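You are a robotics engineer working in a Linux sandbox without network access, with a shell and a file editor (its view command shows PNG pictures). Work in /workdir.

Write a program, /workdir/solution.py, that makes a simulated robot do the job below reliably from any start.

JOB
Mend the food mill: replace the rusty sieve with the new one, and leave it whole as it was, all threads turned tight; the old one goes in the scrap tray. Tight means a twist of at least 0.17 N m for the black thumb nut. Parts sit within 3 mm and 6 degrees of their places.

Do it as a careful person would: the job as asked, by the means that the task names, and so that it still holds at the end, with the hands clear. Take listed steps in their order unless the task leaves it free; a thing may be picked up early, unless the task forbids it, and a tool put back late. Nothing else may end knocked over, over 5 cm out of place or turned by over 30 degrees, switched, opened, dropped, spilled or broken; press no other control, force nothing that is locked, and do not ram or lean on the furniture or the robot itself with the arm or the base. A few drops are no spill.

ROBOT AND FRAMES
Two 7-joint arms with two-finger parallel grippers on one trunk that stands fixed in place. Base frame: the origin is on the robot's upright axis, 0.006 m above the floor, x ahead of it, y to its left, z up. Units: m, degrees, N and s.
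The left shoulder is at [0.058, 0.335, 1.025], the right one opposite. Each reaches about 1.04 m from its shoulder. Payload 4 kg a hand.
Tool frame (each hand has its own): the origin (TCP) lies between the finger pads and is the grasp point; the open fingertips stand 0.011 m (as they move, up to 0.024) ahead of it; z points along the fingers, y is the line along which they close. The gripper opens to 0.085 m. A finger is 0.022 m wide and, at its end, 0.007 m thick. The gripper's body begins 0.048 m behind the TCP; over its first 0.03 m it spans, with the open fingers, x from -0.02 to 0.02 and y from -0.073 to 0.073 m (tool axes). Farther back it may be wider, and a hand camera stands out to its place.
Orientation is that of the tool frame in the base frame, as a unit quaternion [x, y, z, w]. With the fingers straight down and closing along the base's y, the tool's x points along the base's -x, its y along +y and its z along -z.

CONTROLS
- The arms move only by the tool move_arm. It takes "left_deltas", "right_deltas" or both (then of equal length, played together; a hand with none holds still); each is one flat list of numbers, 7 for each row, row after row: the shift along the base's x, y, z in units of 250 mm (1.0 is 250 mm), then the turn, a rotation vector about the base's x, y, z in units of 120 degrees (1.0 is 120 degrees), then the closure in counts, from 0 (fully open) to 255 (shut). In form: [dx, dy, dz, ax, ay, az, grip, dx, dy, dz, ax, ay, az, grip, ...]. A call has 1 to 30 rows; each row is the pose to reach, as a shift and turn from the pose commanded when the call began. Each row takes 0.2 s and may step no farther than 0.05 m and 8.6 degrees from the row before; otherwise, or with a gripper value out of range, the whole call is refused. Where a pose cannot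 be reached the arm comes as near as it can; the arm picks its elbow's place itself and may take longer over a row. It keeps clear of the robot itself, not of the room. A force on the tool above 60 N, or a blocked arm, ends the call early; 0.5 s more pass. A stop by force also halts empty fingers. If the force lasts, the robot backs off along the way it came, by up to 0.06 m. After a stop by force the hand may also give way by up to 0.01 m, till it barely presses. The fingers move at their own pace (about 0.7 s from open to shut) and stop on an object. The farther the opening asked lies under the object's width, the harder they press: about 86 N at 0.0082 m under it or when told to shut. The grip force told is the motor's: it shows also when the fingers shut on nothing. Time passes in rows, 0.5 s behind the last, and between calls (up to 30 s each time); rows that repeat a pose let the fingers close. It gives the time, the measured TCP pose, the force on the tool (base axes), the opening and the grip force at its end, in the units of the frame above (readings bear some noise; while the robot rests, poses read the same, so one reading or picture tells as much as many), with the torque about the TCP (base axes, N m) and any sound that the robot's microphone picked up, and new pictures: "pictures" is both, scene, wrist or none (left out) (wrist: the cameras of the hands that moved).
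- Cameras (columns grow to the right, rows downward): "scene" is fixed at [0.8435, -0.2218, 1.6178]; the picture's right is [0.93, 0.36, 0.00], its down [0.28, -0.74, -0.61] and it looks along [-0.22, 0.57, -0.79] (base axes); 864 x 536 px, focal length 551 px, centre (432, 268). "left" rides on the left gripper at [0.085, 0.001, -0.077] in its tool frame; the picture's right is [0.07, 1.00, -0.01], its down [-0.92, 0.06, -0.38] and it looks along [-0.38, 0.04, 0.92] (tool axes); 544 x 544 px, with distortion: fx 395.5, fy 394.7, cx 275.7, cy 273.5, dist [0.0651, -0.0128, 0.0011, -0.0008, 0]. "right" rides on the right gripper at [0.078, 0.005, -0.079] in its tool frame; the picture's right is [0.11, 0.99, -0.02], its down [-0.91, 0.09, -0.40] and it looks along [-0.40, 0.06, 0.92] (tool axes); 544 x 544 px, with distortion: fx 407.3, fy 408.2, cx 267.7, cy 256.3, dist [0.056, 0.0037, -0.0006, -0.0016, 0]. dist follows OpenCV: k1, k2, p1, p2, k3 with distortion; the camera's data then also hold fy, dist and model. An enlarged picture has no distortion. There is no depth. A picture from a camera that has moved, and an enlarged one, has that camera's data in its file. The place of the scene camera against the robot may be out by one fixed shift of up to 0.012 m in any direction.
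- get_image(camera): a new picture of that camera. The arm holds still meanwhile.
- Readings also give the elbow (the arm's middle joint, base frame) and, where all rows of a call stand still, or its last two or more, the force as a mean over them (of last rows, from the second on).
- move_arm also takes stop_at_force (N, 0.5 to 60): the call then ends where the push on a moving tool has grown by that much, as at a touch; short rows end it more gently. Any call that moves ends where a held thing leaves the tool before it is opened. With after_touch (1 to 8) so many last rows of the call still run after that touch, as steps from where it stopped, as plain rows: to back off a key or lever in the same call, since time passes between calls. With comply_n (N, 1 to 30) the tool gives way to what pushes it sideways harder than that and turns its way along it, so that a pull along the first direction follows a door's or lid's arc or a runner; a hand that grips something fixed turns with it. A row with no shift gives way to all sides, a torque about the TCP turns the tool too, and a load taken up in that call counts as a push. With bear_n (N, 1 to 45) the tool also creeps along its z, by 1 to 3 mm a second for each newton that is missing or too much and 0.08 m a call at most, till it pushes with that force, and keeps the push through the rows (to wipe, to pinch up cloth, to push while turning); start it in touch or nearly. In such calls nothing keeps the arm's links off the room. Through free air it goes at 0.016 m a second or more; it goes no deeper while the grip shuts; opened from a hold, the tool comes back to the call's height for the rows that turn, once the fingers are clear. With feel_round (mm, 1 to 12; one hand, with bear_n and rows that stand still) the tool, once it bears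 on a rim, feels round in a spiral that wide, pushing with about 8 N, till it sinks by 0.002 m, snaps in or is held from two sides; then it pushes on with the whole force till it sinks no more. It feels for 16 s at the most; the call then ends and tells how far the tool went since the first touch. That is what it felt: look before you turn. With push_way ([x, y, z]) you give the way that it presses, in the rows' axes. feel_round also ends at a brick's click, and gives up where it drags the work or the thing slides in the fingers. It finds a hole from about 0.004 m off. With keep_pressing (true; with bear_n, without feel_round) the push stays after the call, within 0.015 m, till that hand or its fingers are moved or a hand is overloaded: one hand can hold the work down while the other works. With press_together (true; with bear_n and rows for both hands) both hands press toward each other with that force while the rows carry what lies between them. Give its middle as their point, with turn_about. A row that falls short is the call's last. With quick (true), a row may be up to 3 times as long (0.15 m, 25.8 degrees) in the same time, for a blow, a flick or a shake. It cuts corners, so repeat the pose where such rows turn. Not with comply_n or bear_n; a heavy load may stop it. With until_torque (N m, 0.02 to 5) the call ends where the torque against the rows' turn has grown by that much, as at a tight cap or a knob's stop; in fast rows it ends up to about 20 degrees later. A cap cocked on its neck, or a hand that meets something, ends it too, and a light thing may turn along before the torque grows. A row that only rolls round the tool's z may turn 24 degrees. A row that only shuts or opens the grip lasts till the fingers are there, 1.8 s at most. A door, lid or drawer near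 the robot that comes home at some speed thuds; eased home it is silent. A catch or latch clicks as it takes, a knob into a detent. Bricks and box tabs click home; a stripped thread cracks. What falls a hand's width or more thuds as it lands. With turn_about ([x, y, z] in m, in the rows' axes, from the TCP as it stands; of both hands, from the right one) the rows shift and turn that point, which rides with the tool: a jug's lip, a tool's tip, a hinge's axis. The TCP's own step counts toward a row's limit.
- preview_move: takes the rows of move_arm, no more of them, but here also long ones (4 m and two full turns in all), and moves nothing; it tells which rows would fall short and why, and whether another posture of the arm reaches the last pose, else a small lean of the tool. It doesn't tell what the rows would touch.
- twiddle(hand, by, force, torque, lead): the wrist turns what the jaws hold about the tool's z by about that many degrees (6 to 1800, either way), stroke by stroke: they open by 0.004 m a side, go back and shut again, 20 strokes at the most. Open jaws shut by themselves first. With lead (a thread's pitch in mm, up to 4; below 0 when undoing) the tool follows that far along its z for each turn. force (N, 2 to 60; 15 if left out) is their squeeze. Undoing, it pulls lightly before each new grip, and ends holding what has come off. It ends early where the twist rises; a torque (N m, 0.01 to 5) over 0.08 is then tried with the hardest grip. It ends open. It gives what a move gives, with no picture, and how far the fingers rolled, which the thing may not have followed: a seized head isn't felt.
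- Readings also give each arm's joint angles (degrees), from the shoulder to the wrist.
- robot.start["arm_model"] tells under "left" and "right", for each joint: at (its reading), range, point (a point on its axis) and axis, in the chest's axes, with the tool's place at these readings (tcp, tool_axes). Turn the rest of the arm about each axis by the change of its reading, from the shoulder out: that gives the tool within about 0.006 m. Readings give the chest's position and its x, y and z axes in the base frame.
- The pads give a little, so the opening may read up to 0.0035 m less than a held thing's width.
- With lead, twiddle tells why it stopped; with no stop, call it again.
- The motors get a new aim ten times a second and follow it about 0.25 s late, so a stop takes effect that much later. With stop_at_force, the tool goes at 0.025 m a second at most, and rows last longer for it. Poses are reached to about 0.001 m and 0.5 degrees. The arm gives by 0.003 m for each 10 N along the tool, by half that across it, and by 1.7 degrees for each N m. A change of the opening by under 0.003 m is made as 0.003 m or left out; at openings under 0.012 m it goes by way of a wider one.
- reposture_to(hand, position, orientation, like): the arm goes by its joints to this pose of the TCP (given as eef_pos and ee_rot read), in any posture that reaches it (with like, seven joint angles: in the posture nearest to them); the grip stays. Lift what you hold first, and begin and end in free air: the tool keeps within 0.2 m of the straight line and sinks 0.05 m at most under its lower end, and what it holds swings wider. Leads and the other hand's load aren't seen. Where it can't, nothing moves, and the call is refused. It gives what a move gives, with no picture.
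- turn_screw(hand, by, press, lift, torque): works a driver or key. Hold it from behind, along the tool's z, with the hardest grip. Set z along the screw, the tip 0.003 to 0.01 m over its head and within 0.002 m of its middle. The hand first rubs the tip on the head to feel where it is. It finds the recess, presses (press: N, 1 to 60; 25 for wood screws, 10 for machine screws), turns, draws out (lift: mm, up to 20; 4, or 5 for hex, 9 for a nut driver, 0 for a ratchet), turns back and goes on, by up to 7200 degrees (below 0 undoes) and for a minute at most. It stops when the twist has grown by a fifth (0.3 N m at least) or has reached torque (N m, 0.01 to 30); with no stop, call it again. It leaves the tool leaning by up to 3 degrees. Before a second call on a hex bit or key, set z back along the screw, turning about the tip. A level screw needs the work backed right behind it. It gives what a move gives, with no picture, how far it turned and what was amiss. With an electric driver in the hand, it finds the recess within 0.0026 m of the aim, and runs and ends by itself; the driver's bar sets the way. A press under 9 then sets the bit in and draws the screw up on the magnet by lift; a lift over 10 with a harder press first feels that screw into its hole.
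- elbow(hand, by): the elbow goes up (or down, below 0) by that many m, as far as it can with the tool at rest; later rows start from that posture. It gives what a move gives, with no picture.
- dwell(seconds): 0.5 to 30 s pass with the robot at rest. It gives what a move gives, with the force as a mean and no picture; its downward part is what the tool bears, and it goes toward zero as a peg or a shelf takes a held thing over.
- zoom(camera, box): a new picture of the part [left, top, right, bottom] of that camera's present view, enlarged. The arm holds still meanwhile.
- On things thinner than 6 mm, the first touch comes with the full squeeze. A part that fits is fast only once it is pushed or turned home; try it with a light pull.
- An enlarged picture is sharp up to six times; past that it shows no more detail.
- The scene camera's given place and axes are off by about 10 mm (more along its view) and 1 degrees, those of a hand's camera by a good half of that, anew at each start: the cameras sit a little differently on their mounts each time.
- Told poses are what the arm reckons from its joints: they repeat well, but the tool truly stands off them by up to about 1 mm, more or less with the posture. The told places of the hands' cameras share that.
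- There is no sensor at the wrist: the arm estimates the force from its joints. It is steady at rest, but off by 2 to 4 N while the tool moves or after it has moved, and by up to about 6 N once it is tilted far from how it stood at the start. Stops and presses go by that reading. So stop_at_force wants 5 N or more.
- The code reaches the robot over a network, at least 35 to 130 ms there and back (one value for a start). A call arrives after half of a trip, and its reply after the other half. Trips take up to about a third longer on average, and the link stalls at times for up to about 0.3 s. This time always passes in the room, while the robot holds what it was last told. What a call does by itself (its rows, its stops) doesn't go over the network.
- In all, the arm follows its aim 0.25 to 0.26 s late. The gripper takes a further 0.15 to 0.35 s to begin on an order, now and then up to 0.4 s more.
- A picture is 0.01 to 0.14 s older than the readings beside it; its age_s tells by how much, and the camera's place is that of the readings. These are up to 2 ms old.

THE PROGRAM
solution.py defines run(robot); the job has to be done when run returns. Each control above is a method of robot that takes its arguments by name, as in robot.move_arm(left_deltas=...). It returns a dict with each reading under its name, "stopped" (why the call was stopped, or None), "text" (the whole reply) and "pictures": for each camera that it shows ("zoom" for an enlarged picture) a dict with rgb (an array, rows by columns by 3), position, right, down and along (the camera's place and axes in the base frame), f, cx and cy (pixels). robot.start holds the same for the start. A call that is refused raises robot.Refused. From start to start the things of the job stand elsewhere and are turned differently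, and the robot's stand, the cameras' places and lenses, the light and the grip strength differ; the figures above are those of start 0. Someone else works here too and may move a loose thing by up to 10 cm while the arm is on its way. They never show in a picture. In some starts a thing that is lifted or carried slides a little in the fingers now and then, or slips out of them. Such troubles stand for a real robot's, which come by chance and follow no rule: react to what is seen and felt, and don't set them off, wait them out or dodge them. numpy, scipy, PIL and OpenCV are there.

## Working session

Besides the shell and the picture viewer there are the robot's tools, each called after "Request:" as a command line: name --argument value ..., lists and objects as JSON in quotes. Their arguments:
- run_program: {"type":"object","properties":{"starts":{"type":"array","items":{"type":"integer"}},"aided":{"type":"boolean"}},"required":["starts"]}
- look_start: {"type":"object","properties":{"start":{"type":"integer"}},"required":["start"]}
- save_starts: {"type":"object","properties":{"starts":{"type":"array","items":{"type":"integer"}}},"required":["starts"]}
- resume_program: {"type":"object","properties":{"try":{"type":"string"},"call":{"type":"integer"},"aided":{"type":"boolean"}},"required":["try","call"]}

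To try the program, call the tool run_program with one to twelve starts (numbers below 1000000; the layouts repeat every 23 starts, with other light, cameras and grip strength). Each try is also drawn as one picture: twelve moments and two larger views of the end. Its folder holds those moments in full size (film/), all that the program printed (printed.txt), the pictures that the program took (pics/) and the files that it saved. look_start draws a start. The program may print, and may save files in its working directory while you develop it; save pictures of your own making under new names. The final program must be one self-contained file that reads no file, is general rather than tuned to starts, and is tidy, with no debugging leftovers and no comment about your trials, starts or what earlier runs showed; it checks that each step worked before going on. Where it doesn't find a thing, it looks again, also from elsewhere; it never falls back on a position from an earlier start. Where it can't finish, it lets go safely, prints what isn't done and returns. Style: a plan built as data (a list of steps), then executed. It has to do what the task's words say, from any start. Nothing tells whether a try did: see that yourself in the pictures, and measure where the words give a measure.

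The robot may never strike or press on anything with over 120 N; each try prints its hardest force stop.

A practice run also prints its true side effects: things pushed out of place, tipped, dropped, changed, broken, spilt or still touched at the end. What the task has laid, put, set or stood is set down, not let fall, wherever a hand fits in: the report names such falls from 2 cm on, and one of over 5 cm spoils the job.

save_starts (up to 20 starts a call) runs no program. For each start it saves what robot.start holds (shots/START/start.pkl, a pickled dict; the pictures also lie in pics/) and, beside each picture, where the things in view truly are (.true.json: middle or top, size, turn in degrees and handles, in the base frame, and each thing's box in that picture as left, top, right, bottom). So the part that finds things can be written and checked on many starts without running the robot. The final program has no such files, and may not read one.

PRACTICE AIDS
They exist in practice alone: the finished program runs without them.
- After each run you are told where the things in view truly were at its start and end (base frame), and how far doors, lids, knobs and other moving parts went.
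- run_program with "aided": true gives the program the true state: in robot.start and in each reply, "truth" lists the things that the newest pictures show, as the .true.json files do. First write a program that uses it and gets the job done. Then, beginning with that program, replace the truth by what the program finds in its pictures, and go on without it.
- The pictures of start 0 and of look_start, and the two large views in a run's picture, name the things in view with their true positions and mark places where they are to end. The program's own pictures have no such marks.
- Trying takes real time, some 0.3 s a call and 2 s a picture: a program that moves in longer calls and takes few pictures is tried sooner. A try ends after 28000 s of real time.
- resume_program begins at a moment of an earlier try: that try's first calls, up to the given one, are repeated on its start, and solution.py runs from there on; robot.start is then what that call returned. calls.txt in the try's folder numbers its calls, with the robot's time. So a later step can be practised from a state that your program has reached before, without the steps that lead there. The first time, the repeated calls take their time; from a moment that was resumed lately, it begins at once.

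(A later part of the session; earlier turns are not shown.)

View /workdir/v/a.jpg

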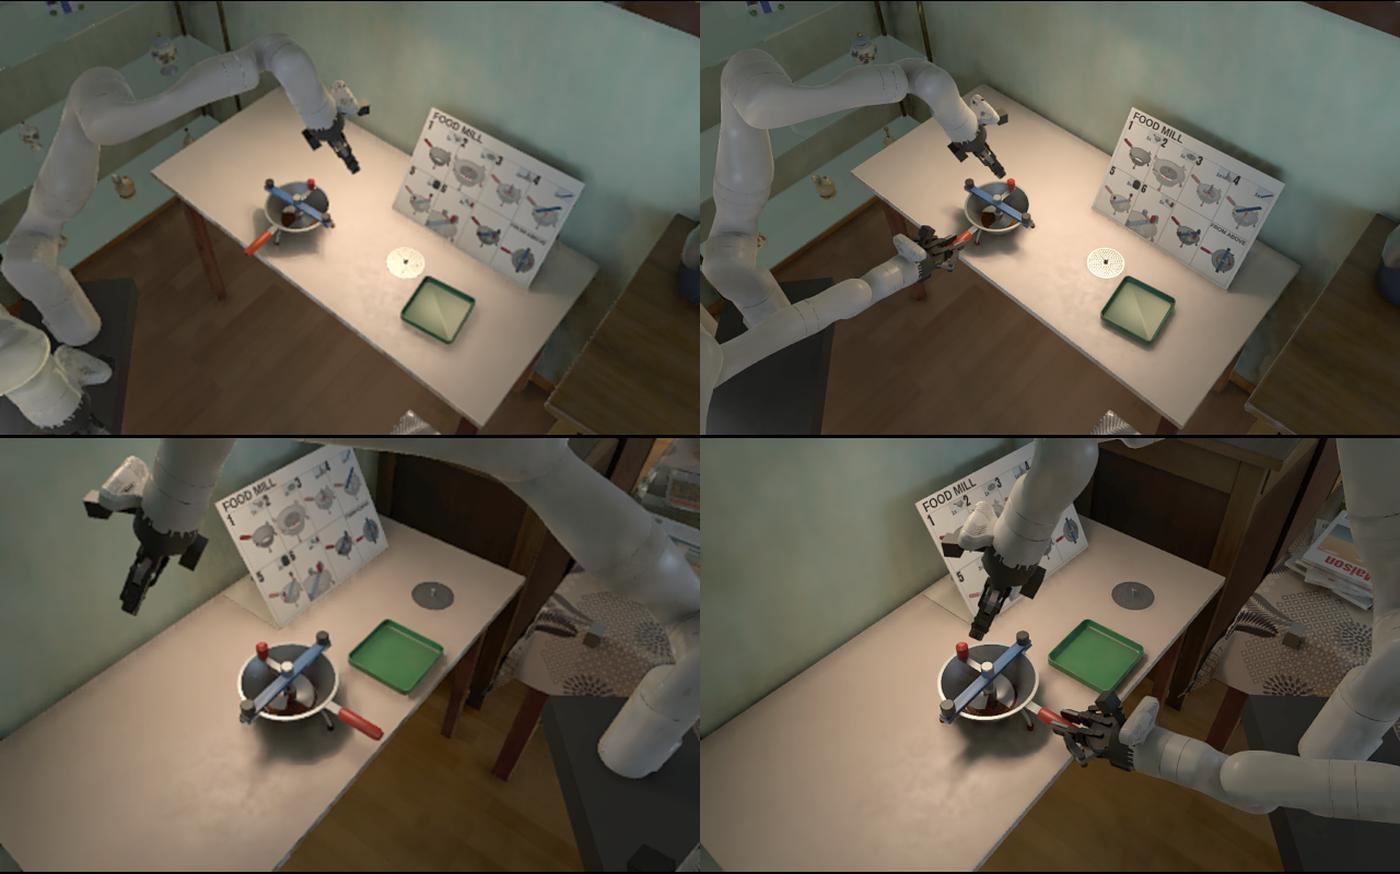

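```bash
cd /workdir && ls && wc -l src/* && cat mk.sh dbg.py && cat src/a_geom.py src/b_models.py
```

```text
cal.pkl
dbg.py
dev.py
dims.py
ed.py
exp.py
lay.py
lib0.py
mk.sh
pics
pk.py
runs
rv.py
sheet.py
shots
show.py
solution.py
src
src_old
start0
t1.py
t10.py
t11.py
t12.py
t13.py
t14.py
t15.py
t16.py
t17.py
t18.py
t2.py
t3.py
t4.py
t5.py
t6.py
t7.py
t8.py
t9.py
tl.py
v
  221 src/a_geom.py
  103 src/b_models.py
  177 src/c_view.py
  146 src/d_find.py
   36 src/e_table.py
  143 src/f_arm.py
  259 src/g_bench.py
  371 src/h_job.py
 1456 total
#!/bin/bash
# mk.sh final | mk.sh [LAST] [RESUME]
cd /workdir; cat src/*.py > solution.py
if [ "$1" != final ]; then cat dbg.py >> solution.py; echo "LAST=${1:-None}; RESUME='$2'" >> solution.py; fi
python3 -c "import runpy;runpy.run_path('solution.py')"


# ======== dev wrapper
import pickle,sys,os,glob,time,traceback
def _mm(v): return '('+' '.join('%.1f'%x for x in np.array(v)*1000)+')'
class _Spy:
    def __init__(s,r): s.r=r;s.n=0;s.start=r.start;s.Refused=r.Refused;s.clock=r.start.get('clock');s.job=None;s.truth=r.start.get('truth')
    def __getattr__(s,name):
        f=getattr(s.r,name)
        def g(**k):
            try: r=f(**k)
            except s.Refused as e: _log('REFUSED',name,e);raise
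            s.n+=1;s.clock=r.get('clock',s.clock)
            if name in('zoom','get_image'): s.truth=r.get('truth')
            extra=[l for l in r['text'].split('\n') if l and not l.startswith(('left','right','chest','clock','zoom','pictures','truth'))]
            if extra and name not in('zoom','get_image'): _log('    !!',name,' | '.join(extra)[:260])
            return r
        return g
_S=None;_L=None
def _log(*a):
    global _L
    _L=_L or open('log.txt','w');print('%d %.0f'%(_S.n,_S.clock or 0),*a,file=_L,flush=True)
def _state(a):
    return a.side[0]+' p%s e%s r%.1f F%s Tz%.2f w%.1f g%.0f j%s'%(_mm(a.pose.p),_mm(a.pose.p-a.aim.p),np.linalg.norm(turn_between(a.pose.R,a.aim.R)),a.reading('ft_force').round(0).astype(int).tolist(),a.reading('torque')[2],a.opening*1000,a.reading('grip_force'),a.reading('joint angles').round().astype(int).tolist())
def _wrap(cls,name,fn):
    f=getattr(cls,name)
    def g(s,*a,**k):
        r=f(s,*a,**k);fn(s,r,a,k);return r
    setattr(cls,name,g)
_wrap(Arm,'send',lambda s,r,a,k:a[0] and _log('   ',sys._getframe(2).f_code.co_name,len(a[0]),_state(s)))
_wrap(Arm,'reposture',lambda s,r,a,k:_log('    repo',_mm(s.pose.p-a[0].p),_state(s)))
def _things(j): return [(t.name,t.pose and (t.pose.p,t.pose.R),t.size,t in j.load,t in j.mill) for t in j.things]
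def _save(s,v,a,k):
    v.n=_S.n;_log('  view')
    pickle.dump(dict(png=cv2.imencode('.png',v.rgb)[1],f=v.f,centre=v.centre,told=(v.told.p,v.told.R),error=(v.error.p,v.error.R),tool=(s.pose.p,s.pose.R,s.opening),things=_things(_S.job),truth=_S.truth,bare=_S.job.table and np.packbits(_S.job.table.bare)),open('v%03d.pkl'%_S.n,'wb'))
_wrap(Arm,'view',_save)
_N={'bridge':('blue mill bridge',(0,0,0.085)),'thumb nut':('black thumb nut',(0,0,0.01)),'rusty sieve':('rusty sieve',(0,0,0.012)),'new sieve':('new sieve',(0,0,0.012)),'crank':('mill crank',(0.03,0,0.1128))}
def _note(s,r,a,k):
    for t in a[1]:
        if t.pose and t.share:
            e=''
            if _S.truth and t.name in _N:
                c=[(t.outward(_N[t.name][1])-x['centre'],x) for x in _S.truth if x['name']==_N[t.name][0]]
                if c: d,x=min(c,key=lambda c:np.linalg.norm(c[0]));e=' err%s true yaw %s tilt %s'%(_mm(d),x['yaw'],x.get('tilt'))
            _log('  seen',t.name,_mm(t.pose.p),'yaw %.1f tilt %.1f size %.3f share %.2f'%(t.pose.yaw,t.pose.tilt,t.size,t.share)+e)
_wrap(Bench,'note',_note)
_wrap(Bench,'sight',lambda s,r,a,k:r or _log('  NOT SIGHTED',a[1].name))
for _n in('look','hold'): _wrap(Bench,_n,lambda s,r,a,k:[_log('  held',t.name,_mm(p(UP*t.kind.grip*t.size)),p.axis.round(3)) for t,p in s.load.items()])
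_wrap(Job,'inspect_nut',lambda s,r,a,k:_log('  nut height %.2f'%(r*1000),_mm(a[0].pose.p),'off stud',_mm(a[0].pose.p-s.seat_on(a[1])),[(x['centre'],x['yaw']) for x in _S.truth or [] if 'nut' in x['name']]))
_loc=locate
def locate(v,th,*a,**k):
    r=_loc(v,th,*a,**k)
    if th[0].name=='stud': _log('  stud',r and (_mm(r[0].pose.p-th[0].pose.p),round(float(r[0].share),2)))
    return r
_wrap(Job,'twist_let_go',lambda s,r,a,k:_log('  twist %.2f'%r,'z %.1f'%(1000*(a[0].pose.p[2]-s.seat_on(s.studs[0])[2]))))
_wrap(Job,'measure_mill',lambda s,r,a,k:_log('  cam',_mm(s.arm.camera_error.p),turn_between(np.eye(3),s.arm.camera_error.R).round(2)))
_ti=Trouble.__init__
def _tinit(s,*a): _ti(s,*a);_log('TROUBLE',*a)
Trouble.__init__=_tinit
def _dump(j,i):
    def P(p): return p and (p.p,p.R)
    pickle.dump(dict(step=i,n=_S.n,start=_S.start,side=j.arm.side,aim=P(j.arm.aim),told=P(j.arm.told),asked=j.arm.asked,err=P(j.arm.camera_error),helper=(P(j.helper.aim),P(j.helper.told),j.helper.asked,j.helper.reply,P(j.rest)),reply=j.arm.reply,things=_things(j),
      load=[(j.things.index(t),P(p)) for t,p in j.load.items()],table=(j.table.cells,j.table.bare,j.table.height),rest={k:v for k,v in vars(j).items() if isinstance(v,(float,int,bool,np.ndarray))}),open('state%d.pkl'%i,'wb'))
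def _restore(j,d):
    j.arm=a=[a for a in j.arms if a.side==d['side']][0];a.aim=Pose(*d['aim']);a.told=Pose(*d.get('told',d['aim']));a.asked=d['asked'];a.camera_error=Pose(*d['err']);a.reply=d['reply']
    j.helper=h=[b for b in j.arms if b is not a][0];x=d['helper'];h.aim=Pose(*x[0]);h.told=Pose(*x[1]);h.asked=x[2];h.reply=x[3];j.rest=Pose(*x[4])
    for t,x in zip(j.things,d['things']): t.pose=x[1] and Pose(*x[1]);t.size=x[2]
    j.mill=[t for t,x in zip(j.things,d['things']) if x[4]];j.load={j.things[i]:Pose(*p) for i,p in d['load']}
    j.table=Table(np.zeros(3));j.table.cells,j.table.bare,j.table.height=d['table'];vars(j).update(d['rest']);_S.n=d['n']
_run=run
def run(robot):
    global _S
    _S=_Spy(robot);d=None
    if RESUME: d=pickle.load(open('/workdir/runs/'+RESUME,'rb'));_S.start=d['start']
    def init(s,r,a,k):
        _S.job=s
        if d:_restore(s,d)
    _wrap(Job,'__init__',init)
    def mk(i,title,f):
        def g(j,*a):
            if j.table and not os.path.exists('state%d.pkl'%i): _dump(j,i)
            _log('STEP',i,title,'real %.0f'%(time.time()-t0));return f(j,*a)
        return g
    t0=time.time()
    PLAN[:]=[(t,mk(i,t,f),*a) for i,(t,f,*a) in enumerate(PLAN)][d['step'] if d else 0:LAST]
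    try: _run(_S)
    except Exception: _log(traceback.format_exc());print(traceback.format_exc()[-500:])
    _log('END real %.0f'%(time.time()-t0))
"""Mend the food mill: swap its rusty sieve for the new one and screw it together again.

The crank is a tight push fit on the paddle's shaft and holds the bridge captive, so these
three are lifted out and put back as one unit, called the works below. Things are found by
fitting the edges of simple models to the pictures of the hand's camera.
"""
import dataclasses
import functools
import itertools

import cv2
import numpy as np
from scipy import ndimage
from scipy.optimize import least_squares
from scipy.spatial import ConvexHull, cKDTree
from scipy.spatial.transform import Rotation

EX, EY, UP = np.eye(3)


class Trouble(Exception):
    """A step did not work out."""


# ---------------------------------------------------------------------------------- geometry

def unit(v):
    return v / np.maximum(np.linalg.norm(v, axis=-1, keepdims=True), 1e-12)


def wrap(angle, period=360.0):
    return (angle + period / 2) % period - period / 2


def bearing(v):
    return np.degrees(np.arctan2(v[1], v[0]))


def toward(angle):
    return np.array([np.cos(np.radians(angle)), np.sin(np.radians(angle)), 0.0])


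def at_height(point, z):
    return np.array([point[0], point[1], z])


def apart(a, b):
    """Distance as seen from above."""
    return np.linalg.norm(np.asarray(a)[..., :2] - np.asarray(b)[..., :2], axis=-1)


def turn(vector):
    return Rotation.from_rotvec(vector, degrees=True).as_matrix()


def turn_between(start, end):
    return Rotation.from_matrix(end @ start.T).as_rotvec(degrees=True)


def angle_between(a, b):
    return np.degrees(np.arccos(np.clip(unit(a) @ unit(b), -1, 1)))


def swing(a, b):
    """The least turn that takes direction a to direction b."""
    return turn(unit(np.cross(a, b)) * angle_between(a, b))


class Pose:
    """A place p and axes R (as columns); calling it maps local points outward."""

    def __init__(self, p=(0, 0, 0), R=np.eye(3)):
        self.p, self.R = np.array(p, float), np.array(R, float)

    def __call__(self, points):
        return np.asarray(points) @ self.R.T + self.p

    def __mul__(self, other):
        return Pose(self(other.p), self.R @ other.R)

    def inverse(self):
        return Pose(-self.R.T @ self.p, self.R.T)

    def moved(self, shift=(0, 0, 0), vector=None):
        return Pose(self.p + shift, self.R if vector is None else turn(vector) @ self.R)

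    @property
    def axis(self):
        return self.R[:, 2]

    @property
    def yaw(self):
        return bearing(self.R[:, 0])

    @property
    def tilt(self):
        return angle_between(self.axis, UP)


def upright(point, yaw=0.0):
    return Pose(point, turn(UP * yaw))


# ------------------------------------------------------------------------------------ shapes

def ring(radius, z, sides=36, x=0.0, y=0.0):
    a = np.arange(sides) * 2 * np.pi / sides
    return np.c_[x + radius * np.cos(a), y + radius * np.sin(a), np.full(sides, z)]


class Shape:
    """Points along the edges of a body, with the normals of the two faces that meet there."""

    def __init__(self, edges, spacing, planes=None, corners=None):
        rows = []
        for a, b, one, other, sharp in edges:
            count = max(1, round(np.linalg.norm(b - a) / spacing))
            for t in (np.arange(count) + 0.5) / count:
                rows.append(np.r_[a + t * (b - a), unit(b - a), one, other, sharp])
        rows = np.array(rows).reshape(-1, 13)
        self.points, self.tangents, self.one, self.other = np.split(rows[:, :12], 4, axis=1)
        self.sharp = rows[:, 12] > 0
        self.planes, self.corners = planes, corners

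    def surface(self):
        points = np.vstack(np.linspace(self.corners, self.corners.mean(0), 10))
        return points[np.unique(np.round(points / 0.01), axis=0, return_index=True)[1]]

    def facing(self, eye):
        """Which points lie on the outline or on a crease turned to the eye."""
        ray = eye - self.points
        one, other = (ray * self.one).sum(1) > 0, (ray * self.other).sum(1) > 0
        return (one ^ other) | (one & self.sharp)

    def hides(self, points, eye):
        if self.planes is None:
            return np.zeros(len(points), bool)
        normals, offsets = self.planes[:, :3], self.planes[:, 3] + 0.0001
        here, there = points @ normals.T + offsets, eye @ normals.T + offsets
        crossing = here / np.where(here == there, 1e-12, here - there)
        enter = np.where(here > there, crossing, 0).max(1)
        leave = np.where(here < there, crossing, 1).min(1)
        return np.maximum(enter, 0) < leave


def solid(points, spacing=0.002, drawn=True):
    """The convex body round these points; one that is not drawn only hides others."""
    hull = ConvexHull(points)
    edges = []
    for i, neighbours in enumerate(hull.neighbors if drawn else []):
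        for k, j in enumerate(neighbours):
            one, other = hull.equations[i, :3], hull.equations[j, :3]
            if i < j and one @ other < 0.99999:
                a, b = hull.points[np.delete(hull.simplices[i], k)]
                edges.append((a, b, one, other, one @ other < 0.93))
    planes = np.unique(hull.equations.round(6) + 0.0, axis=0)
    return Shape(edges, spacing, planes, hull.points[hull.vertices])


def lathe(profile, sides=36, x=0.0, y=0.0, **options):
    return solid(np.vstack([ring(r, z, sides, x, y) for r, z in profile]), **options)


def block(xs, ys, zs, **options):
    return solid(np.array(list(itertools.product(xs, ys, zs))), **options)


def loops(*polygons, spacing=0.004):
    """Closed lines that show from every side."""
    return Shape([(a, b, UP, -UP, True) for points in polygons
                  for a, b in zip(points, np.roll(points, -1, axis=0))], spacing,
                 corners=np.vstack(polygons))


class Funnel(Shape):
    """The wall of a bowl, which hides what is behind it."""

    def __init__(self, bottom, top):
        super().__init__([], 1, corners=np.vstack([ring(*bottom), ring(*top)]))
        self.bottom, self.top = bottom, top

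    def hides(self, points, eye):
        inside = []
        for z in (np.maximum(points[:, 2], self.bottom[1]), self.top[1]):
            along = (z - points[:, 2]) / (eye[2] - points[:, 2])
            where = points + along[:, None] * (eye - points)
            wall = np.interp(z, (self.bottom[1], self.top[1]), (self.bottom[0], self.top[0]))
            inside.append(np.hypot(where[:, 0], where[:, 1]) < wall)
        return (inside[0] != inside[1]) & (points[:, 2] < self.top[1] - 0.001)


class Body:
    """Shapes at a pose, enlarged by a factor."""

    def __init__(self, shapes, pose, size=1.0):
        self.shapes, self.pose, self.size = shapes, pose, size

    def outward(self, points):
        return self.pose(np.asarray(points) * self.size)

    def inward(self, points):
        return (points - self.pose.p) @ self.pose.R / self.size

    def hides(self, points, eye):
        points, eye = self.inward(points), self.inward(eye)
        return np.any([shape.hides(points, eye) for shape in self.shapes], axis=0)

    def surface(self):
        """Points all over the body, about a centimetre apart."""
        return self.outward(np.vstack([shape.surface for shape in self.shapes]))

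    def edges(self, eye, others):
        """Local points and tangents of the edges that show from the eye."""
        facing = [(s, s.facing(self.inward(eye))) for s in self.shapes]
        points = np.vstack([s.points[keep] for s, keep in facing])
        tangents = np.vstack([s.tangents[keep] for s, keep in facing])
        hidden = np.any([other.hides(self.outward(points), eye) for other in others], axis=0)
        return points[~hidden], tangents[~hidden]


# ------------------------------------------------------------------------------------ models

def line(a, b, count=12):
    return np.linspace(a, b, count)


def rounded_square(half, radius, z):
    angles = [quarter + a for quarter in range(0, 360, 90) for a in (0, 30, 60, 90)]
    return np.array([toward(i // 4 * 90 + 45) * (half - radius) * 2 ** 0.5 + toward(a) * radius
                     + UP * z for i, a in enumerate(angles)])


@dataclasses.dataclass(eq=False)
class Kind:
    """What a sort of thing looks like and where it is held, at a size of one."""
    shapes: list
    period: float            # the turn after which it looks the same; 0 if it is round
    marks: dict              # colour: points that show it
    foot: float = 0.0        # height of its underside over its origin
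    grip: float = 0.0        # height to which the fingertips come down
    width: float = 0.0       # between the pads


# The bowl, bridge and crank share an origin: on the table under the axis of the whole mill.
RIM, SIEVE_SEAT, NUT_SEAT, STUD_OUT, STUD_TOP = 0.08, 0.02, 0.0905, 0.105, 0.101
PITCH, THREAD = 0.0011, 0.0065
HANDLE, HANDLE_WIDTH = np.array([-0.18, 0, 0.086]), 0.024

BOWL = Kind(
    [loops(ring(0.088, RIM, 96), ring(0.094, RIM, 96)), Funnel((0.055, 0.02), (0.088, RIM)),
     *(block((-0.0126, 0.0126), (side * 0.093, side * 0.1184), (0.077, RIM)) for side in (1, -1)),
     block((-0.21, -0.119), (-0.012, 0.012), (0.072, 0.098), drawn=False),
     block((-0.12, -0.096), (-0.01, 0.01), (0.074, 0.08), drawn=False),
     *(lathe([(0.008, 0), (0.008, 0.04)], 8, *toward(a)[:2] * 0.1, drawn=False)
       for a in (60, 180, 300))],
    360, {"red": line((-0.2, 0, 0.087), (-0.128, 0, 0.083))})
STUD = Kind([lathe([(0.003, RIM), (0.003, 0.1), (0.0022, STUD_TOP)], 20, spacing=0.001)], 0, {})
BRIDGE = Kind(
    [block((-0.0108, 0.0108), (-0.1192, 0.1192), (RIM, 0.09), spacing=0.003),
     loops(*(ring(0.0045, 0.09, 24, y=side * STUD_OUT) for side in (1, -1)))],
    180, {"blue": np.vstack([line((0, side * 0.03, 0.088), (0, side * 0.088, 0.088), 8)
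                             for side in (1, -1)])}, foot=0.022, grip=0.077, width=0.0216)
CRANK = Kind(
    [lathe([(0.012, 0.092), (0.012, 0.112), (0.01, 0.114)]),
     lathe([(0.006, 0.095), (0.0115, 0.103), (0.0115, 0.1275), (0.006, 0.1336)], x=0.06),
     block((0, 0.066), (-0.0066, 0.0066), (0.092, 0.095)),
     lathe([(0.048, 0.023), (0.048, 0.045)], 16, drawn=False),
     lathe([(0.014, 0.023), (0.014, 0.055), (0.009, 0.079)], 12, drawn=False)],
    360, {"red": line((0.06, 0, 0.11), (0.06, 0, 0.13), 4)}, foot=0.022, grip=0.0955, width=0.024)
NUT = Kind(
    [lathe([(0.013, 0), (0.013, 0.018), (0.011, 0.02)], 10, spacing=0.0015)],
    36, {}, grip=0.0035, width=0.0255)
SIEVE = Kind(
    [lathe([(0.0522, 0), (0.0522, 0.002)], 72, spacing=0.004),
     lathe([(0.006, 0.002), (0.006, 0.022), (0.0042, 0.0235)], 24)],
    0, {"dotted": np.vstack([ring(0.025, 0.002, 8), ring(0.045, 0.002, 18)]),
        "bare": ring(0.06, 0, 18)},
    grip=0.006, width=0.012)
RUSTY_SIEVE = dataclasses.replace(SIEVE, marks={"rust": SIEVE.marks["dotted"]})
TRAY = Kind(
    [loops(rounded_square(0.0775, 0.012, 0.022))],
    90, {"green": np.vstack([ring(0.03, 0.004, 6), ring(0.06, 0.004, 12)]),
         "bare": rounded_square(0.1, 0.05, 0.022)})
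TRAY_FLOOR = 0.004
HELPING_HAND = Kind(
    [*(lathe([(radius, z), (radius, z + 0.03)], 12, drawn=False)
       for z, radius in zip(np.arange(-0.01, -0.3, -0.03), [0.03, 0.05] + [0.07] * 8)),
     lathe([(0.045, -0.11), (0.045, -0.06)], 12, x=0.085, drawn=False)], 360, {})


class Thing(Body):
    """A part of the job; its pose is None till it has been seen."""

    def __init__(self, name, kind, pose=None, size=1.0):
        super().__init__(kind.shapes, pose, size)
        self.name, self.kind = name, kind
        self.visible = self.share = 0.0

    def at(self, pose, size=None):
        return Thing(self.name, self.kind, pose, size or self.size)

    @property
    def middle(self):
        return self.outward(UP * self.kind.grip)


def fingertip(opening):
    """How far the fingertips stand ahead of the TCP."""
    return np.interp(opening, (0, 0.025, 0.05, 0.07, 0.085), (0.0242, 0.0237, 0.021, 0.016, 0.011))


def fingers(tool, opening):
    """Both fingers with their links, a little stouter than they are."""
    tip, shapes = fingertip(opening), []
    for side in (1, -1):
        for levels in ([(0.0125, 0.009, 0.001), (0.0125, 0.015, -0.011), (0.0125, 0.017, -0.04)],
                       [(0.015, 0.017, -0.038), (0.02, 0.035, -0.048), (0.02, 0.04, -0.075)]):
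            shapes.append(solid(np.array([
                (x, side * (opening / 2 + y), tip + z) for half, thick, z in levels
                for x in (-half, half) for y in (-0.0005, thick)]), drawn=False))
    return Body(shapes, tool)
```

```bash
cd /workdir && cat src/c_view.py src/d_find.py src/e_table.py
```

```text
# ---------------------------------------------------------------------------------- pictures

def disc(radius):
    return cv2.getStructuringElement(cv2.MORPH_ELLIPSE, (2 * radius + 1,) * 2)


def told_camera(picture):
    axes = np.array([picture["right"], picture["down"], picture["along"]], float).T
    return Pose(picture["position"], Rotation.from_matrix(axes).as_matrix())


class View:
    """An undistorted picture; `error` is the camera's true pose relative to its told one."""

    def __init__(self, picture, error=Pose(), hand=()):
        self.rgb, self.f = picture["rgb"], picture["f"]
        self.centre = np.array([picture["cx"], picture["cy"]]) - 0.5
        self.told, self.error, self.hand = told_camera(picture), error, list(hand)

    @property
    def camera(self):
        return self.told * self.error

    def tones(self):
        """Colours on a scale that gives dark and bright edges a like strength."""
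        return np.log(cv2.GaussianBlur(self.rgb.astype(np.float32), (0, 0), 0.8) + 60)

    def slopes(self):
        return [cv2.Scharr(self.tones, -1, dx, 1 - dx, scale=1 / 32) for dx in (1, 0)]

    def grain(self):
        return max(0.002, float(np.median(np.linalg.norm(np.dstack(self.slopes), axis=2))))

    @functools.lru_cache(maxsize=6)
    def edge_maps(self, blur):
        """For each of twelve directions, how well an edge across it shows near each pixel."""
        gx, gy = self.slopes
        xx, xy, yy = (gx * gx).sum(2), (gx * gy).sum(2), (gy * gy).sum(2)
        strength = np.sqrt(np.hypot(xx - yy, 2 * xy))
        direction = np.arctan2(2 * xy, xx - yy) / 2
        crest = (strength / (cv2.dilate(strength, np.ones((3, 3))) + 1e-6)) ** 2
        worth = crest * strength ** 2 / (strength ** 2 + (6 * self.grain) ** 2)
        maps = [worth * np.cos(direction - np.float32(k * np.pi / 12)) ** 16 for k in range(12)]
        return np.array([cv2.GaussianBlur(cv2.dilate(m, disc(blur)), (0, 0), 0.4 + blur / 2)
                         for m in maps])

    def colours(self):
        """For each colour that marks a thing, how well each pixel shows it."""
        red, green, blue = np.log(np.exp(self.tones) - 50).transpose(2, 0, 1)
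        ramps = {"red": (red - green, 0.55, 0.85), "blue": (blue - red, -0.1, 0.25),
                 "green": (green - np.maximum(red, blue), 0.05, 0.2),
                 "rust": (np.minimum(2 * (red - green), red - blue), 0.6, 1.0),
                 "dotted": (self.edge_maps(2).max(0) * (red - blue < 0.6), 0.3, 0.7)}
        maps = {name: np.clip((value - low) / (high - low), 0, 1)
                for name, (value, low, high) in ramps.items()}
        return {**maps, "bare": (1 - maps["dotted"]) * (1 - maps["green"])}

    def mask(self, bodies):
        """The pixels that these bodies cover."""
        mask = np.zeros(self.rgb.shape[:2], np.uint8)
        for body in bodies:
            for shape in body.shapes:
                pixels = np.clip(self.project(body.outward(shape.corners)), -2e4, 2e4)
                cv2.fillConvexPoly(mask, cv2.convexHull(pixels.astype(np.int32)), 1)
        return mask > 0

    def covered(self):
        return self.mask(self.hand)

    def cover(self, bodies):
        """Leave out from now on what these bodies hide."""
        self.covered = self.covered | self.mask(bodies)

    def sample(self, maps, pixels, unseen, *layer):
        """The values of a map at these pixels, and `unseen` where the picture does not tell."""
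        u, v = (np.clip(pixels[..., k] + 0.5, 0, self.rgb.shape[1 - k] - 1).astype(int)
                for k in (0, 1))
        return np.where(self.within(pixels) & ~self.covered[v, u], maps[(*layer, v, u)], unseen)

    def project(self, points, camera=None):
        camera = camera or self.camera
        local = (points - camera.p) @ camera.R
        return self.centre + self.f * local[..., :2] / np.maximum(local[..., 2:], 1e-3)

    def ray(self, pixels):
        flat = (np.asarray(pixels, float) - self.centre) / self.f
        return unit(np.concatenate([flat, np.ones_like(flat[..., :1])], -1) @ self.camera.R.T)

    def on_level(self, pixels, z):
        ray, eye = self.ray(pixels), self.camera.p
        return eye + ray * (z - eye[2]) / np.minimum(ray[..., 2:], -1e-3)

    def within(self, pixels, margin=2):
        u, v, (rows, columns) = pixels[..., 0], pixels[..., 1], self.rgb.shape[:2]
        return (u >= margin) & (v >= margin) & (u < columns - 1 - margin) & (v < rows - 1 - margin)

    def normals(self, points, tangents, camera=None):
        along = unit(self.project(points + 0.0002 * tangents, camera) - self.project(points, camera))
        return np.stack([along[..., 1], -along[..., 0]], axis=-1)

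    def crossings(self, pixels, normals, span):
        """Offsets and worths of the edges met along each normal, within span pixels."""
        steps = np.arange(-span - 0.5, span + 0.75, 0.5)
        grid = (pixels[:, None] + steps[:, None] * normals[:, None]).astype(np.float32)
        gx, gy = (cv2.remap(g, grid, None, cv2.INTER_CUBIC) for g in self.slopes)
        light = np.exp(cv2.remap(self.tones, grid, None, cv2.INTER_CUBIC))
        nx, ny = normals[:, None, :1], normals[:, None, 1:]
        across = np.linalg.norm(gx * nx + gy * ny, axis=2)[:, 1:-1]
        aslant = np.linalg.norm(gx * ny - gy * nx, axis=2)[:, 1:-1]
        linear = np.linalg.norm((gx * nx + gy * ny) * light, axis=2)
        before, here, after = linear[:, :-2], linear[:, 1:-1], linear[:, 2:]
        peak = ((here > before) & (here >= after) & (across > 2.5 * self.grain)
                & (aslant < 0.3 * across + self.grain))
        bend = np.minimum(before - 2 * here + after, -1e-9)
        offsets = steps[1:-1] + np.clip(0.25 * (before - after) / bend, -0.25, 0.25)
        return offsets, peak * across / (across + 10 * self.grain)


def fit(views, build, spreads, spans=(6, 3, 2), behind=(), calibrate=False):
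    """Move the bodies that build(x) gives till their edges lie on those of the pictures.

    x starts at zero and is expected to stay within about `spreads`. With calibrate, its last
    six values correct the camera's pose. Returns x and, for each body, how many of its edge
    points should show and the share of them that the pictures confirm.
    """
    spreads = np.array(spreads, float)

    def state(x):
        change = Pose().moved(x[-6:-3], x[-3:]) if calibrate else Pose()
        return build(x), [view.camera * change for view in views]

    def match(x, span):
        bodies, cameras = state(x)
        matches = []
        for (i, view), (j, body) in itertools.product(enumerate(views), enumerate(bodies)):
            local, tangents = body.edges(cameras[i].p, [*bodies, *behind, *view.hand])
            pixels = view.project(body.outward(local), cameras[i])
            keep = view.within(pixels, 3)
            if keep.any():
                local, pixels, tangents = local[keep], pixels[keep], tangents[keep]
                normals = view.normals(body.outward(local), tangents @ body.pose.R.T, cameras[i])
                matches.append((i, j, local, pixels, normals, *view.crossings(pixels, normals, span)))
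        return matches

    def travel(x, matches):
        bodies, cameras = state(x)
        return np.concatenate([
            ((views[i].project(bodies[j].outward(local), cameras[i]) - pixels) * normals).sum(1)
            for i, j, local, pixels, normals, _, _ in matches])

    x = np.zeros(len(spreads))
    for span in spans:
        matches = match(x, span)
        if not matches:
            break
        offsets, worths = (np.vstack([m[k] for m in matches]) for k in (5, 6))
        rates = np.array([travel(x + 0.01 * step, matches) for step in np.diag(spreads)]).T / 0.01
        rows, change = np.arange(len(offsets)), np.zeros(len(x))
        for width in span * np.array([0.7, 0.6, 0.5, 0.4, 0.35, 0.3]):
            weights = worths * np.exp(-0.5 * ((offsets - (rates @ change)[:, None]) / width) ** 2)
            best = weights.argmax(1)
            weighted = rates.T * weights[rows, best] * 0.15 / width ** 2
            change = np.linalg.solve(weighted @ rates + np.eye(len(x)),
                                     weighted @ offsets[rows, best] - x / spreads)
        x = x + change * spreads
    confirmed, visible = np.zeros((2, len(build(x))))
    for _, j, _, _, _, offsets, worths in match(x, 2):
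        confirmed[j] += ((worths > 0) & (np.abs(offsets) < 1.1)).any(1).sum()
        visible[j] += len(offsets)
    return x, visible, confirmed / np.maximum(visible, 12)


def steps_within(span, step):
    count = int(np.ceil(span / step))
    return np.linspace(-span, span, 2 * count + 1)


def regrouped(things, pivot, shift=(0, 0, 0), vector=(0, 0, 0), growth=0.0):
    """The things turned and enlarged about the pivot as one, then shifted."""
    R = turn(vector)
    return [thing.at(Pose(pivot + shift + R @ (thing.pose.p - pivot) * (1 + growth),
                          R @ thing.pose.R), thing.size * (1 + growth)) for thing in things]


def outline(things, eye, behind=()):
    """Points and tangents of the edges that show from the eye."""
    edges = [thing.edges(eye, [*things, *behind]) for thing in things]
    return (np.vstack([thing.outward(points) for thing, (points, _) in zip(things, edges)]),
            np.vstack([tangents @ thing.pose.R.T for thing, (_, tangents) in zip(things, edges)]))


def centre_of(thing):
    return thing.outward(thing.shapes[0].points.mean(0))


def colour_match(view, things, shifts=np.zeros((1, 3))):
    """How well the marks of the things show their colours, for each shift."""
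    matches = [view.sample(view.colours[colour], view.project(thing.outward(points) + shifts[:, None]),
                           0.3).mean(1)
               for thing in things for colour, points in thing.kind.marks.items()]
    return np.prod(np.array(matches) + 0.02, axis=0) ** (1 / len(matches)) if matches else 1.0


def search(view, things, radius, twist=0.0, growth=0.0, behind=(), axis=UP, count=1):
    """Try a group of things on a grid of shifts across the axis, turns about it and sizes.

    Returns the likeliest groups, each narrowed down on ever finer grids.
    """
    pivot, eye = centre_of(things[0]), view.camera.p
    extent = np.linalg.norm(outline(things, eye)[0] - pivot, axis=1).max()
    pixel = np.linalg.norm(pivot - eye) / view.f
    step = max(1.5 * pixel, min(radius / 5, extent / 5, 0.009) / (1 if twist else 2.5))
    across = np.linalg.svd([axis])[2][1:]
    grid = np.array(list(itertools.product(steps_within(radius, step), repeat=2)))
    shifts = grid[np.hypot(*grid.T) <= radius + step / 2] @ across
    angles, factors = steps_within(twist, np.degrees(step / extent)), steps_within(growth, step / extent)
    maps = view.edge_maps(int(np.ceil(0.6 * step / pixel)))
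    scores = np.zeros((len(angles), len(factors), len(shifts)))
    for rows, angle in zip(scores, angles):
        group = regrouped(things, pivot, vector=axis * angle)
        points, tangents = outline(group, eye, behind if radius < 0.03 else ())
        if len(points):
            few = np.linspace(0, len(points) - 1, 40 + 30 * len(things)).astype(int)
            layers = np.round(bearing(view.normals(points[few], tangents[few]).T) / 15) % 12
            for row, factor in zip(rows, factors):
                places = points[few] + (points[few] - pivot) * factor + shifts[:, None]
                row[:] = view.sample(maps, view.project(places), 0.2, layers.astype(int)).mean(1)
            rows *= 0.1 + colour_match(view, group, shifts)
    found = []
    for _ in range(count):
        a, f, s = np.unravel_index(scores.argmax(), scores.shape)
        group = regrouped(things, pivot, shifts[s], axis * angles[a], factors[f])
        if step > 2.5 * pixel:
            slack = 2 * step / extent
            group, = search(view, group, 2 * step, min(twist, np.degrees(slack)),
                            min(growth, 1.5 * slack), behind, axis)
        found.append(group)
        scores[..., np.linalg.norm(shifts - shifts[s], axis=1) < extent / 2] = 0
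    return found


def freedom(shift=0.0, rise=0.0, tilt=0.0, twist=0.0, growth=0.0):
    return np.array([shift, shift, rise, tilt, tilt, twist, growth])


def refine(views, things, together, each=None, behind=(), calibrate=False, spans=(4, 2, 2)):
    """Fit things that may move as one group and, within it, each by itself.

    Returns them at their new poses, each with the share of its edges that was confirmed.
    """
    spreads = np.array([together, *(each or [freedom()] * len(things))])
    free, pivot = spreads > 0, centre_of(things[0])

    def build(x):
        values = np.zeros(spreads.shape)
        values[free] = x[:free.sum()]
        whole, *own = values
        parts = [regrouped([thing], centre_of(thing), v[:3], v[3:6], v[6])[0]
                 for thing, v in zip(things, own)]
        return regrouped(parts, pivot, whole[:3], whole[3:6], whole[6])

    camera = [0.005] * 3 + [0.5] * 3 if calibrate else []
    x, counts, shares = fit(views, build, [*spreads[free], *camera], spans, behind, calibrate)
    for view in views if calibrate else ():
        view.error = view.error * Pose().moved(x[-6:-3], x[-3:])
    fitted = build(x)
    for thing, count, share in zip(fitted, counts, shares):
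        thing.visible, thing.share = count, share
    return fitted


def credit(things):
    return np.average([thing.share for thing in things],
                      weights=[thing.visible + 1e-6 for thing in things])


def locate(view, things, radius, twist=0.0, growth=0.0, behind=(), each=None):
    """The group of things as it stands within radius of where it is expected, or None."""
    together = freedom(shift=0.003, twist=3 * (twist > 0), growth=0.02 * (growth > 0))
    near = radius < 0.05
    groups = search(view, things, radius, twist, growth, behind, count=1 if near else 3)
    beside = [regrouped(groups[0], np.zeros(3), shift)
              for shift in np.vstack([ring(0.005, 0, 6), ring(0.01, 0, 12)])]
    best, least = None, 0.5 if near else 0.62
    for starts in ([things] * near + groups, beside * (radius > 0.01)):
        for group in starts:
            if colour_match(view, group) > (0.2 if near else 0.42):
                group = refine([view], group, together, each, behind)
                if credit(group) > least:
                    best, least = group, credit(group) + 0.02
        if best:
            break
    return best


def calibrate(views, pixels, group, keys):
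    """Find how the hand's camera truly sits, and where the group of things then stands.

    `pixels` tells for each view where it shows the points `keys` of the group's first thing.
    """
    pivot = centre_of(group[0])
    spreads = np.r_[freedom(0.03, 0.03, 0, 5, 0.1), [0.006] * 3, [0.6] * 3]

    def state(x):
        x = x * spreads
        return regrouped(group, pivot, x[:3], x[3:6], x[6]), Pose().moved(x[7:10], x[10:])

    def misfit(x):
        things, error = state(x)
        return np.r_[x, np.ravel([view.project(things[0].outward(keys), view.told * error)
                                  for view in views]) - np.ravel(pixels)]

    things, error = state(least_squares(misfit, np.zeros(len(spreads))).x)
    for view in views:
        view.error = error
    return things


class Table:
    """A map of where the table's top has been seen to be bare."""

    CELL = 0.005

    def __init__(self, middle):
        offsets = steps_within(0.8, self.CELL)
        self.cells = middle + np.dstack([*np.meshgrid(offsets, offsets, indexing="ij"),
                                         np.zeros((len(offsets),) * 2)])
        self.height, self.bare = middle[2], np.zeros(self.cells.shape[:2], bool)

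    def update(self, view, seeds=None):
        """Take as bare the smooth, light patches of the picture that lie on known table."""
        slope = np.linalg.norm(np.dstack(view.slopes), axis=2)
        sharp = cv2.morphologyEx(slope, cv2.MORPH_TOPHAT, np.ones((9, 9)))
        pixels, known = view.project(self.cells), self.bare if seeds is None else seeds
        light = np.exp(view.tones).mean(2) - 60
        usual = view.sample(light, pixels[known], 0)
        if not usual.any():
            return
        smooth = (sharp < 0.006 + 2.5 * view.grain) & (light > 0.35 * np.median(usual[usual > 0]))
        cores, count = ndimage.label(cv2.erode((smooth & ~view.covered).astype(np.uint8), disc(4)))
        labels = view.sample(cv2.dilate(cores.astype(np.int16), disc(5)), pixels, -1)
        seen = labels >= 0
        votes = np.bincount(labels[known & (labels > 0)], minlength=count + 1)
        sizes = np.bincount(labels[seen], minlength=count + 1)
        table = votes > (np.maximum(0.4 * sizes, 20) if seeds is None else votes.max() - 1)
        self.bare[seen] = table[labels[seen]]

    def margin(self, points):
        """How far the table is bare round these points."""
        index = np.round((points - self.cells[0, 0])[..., :2] / self.CELL).astype(int)
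        index = np.clip(index, 0, len(self.bare) - 1)
        return ndimage.distance_transform_edt(self.bare)[tuple(index.T)] * self.CELL
```

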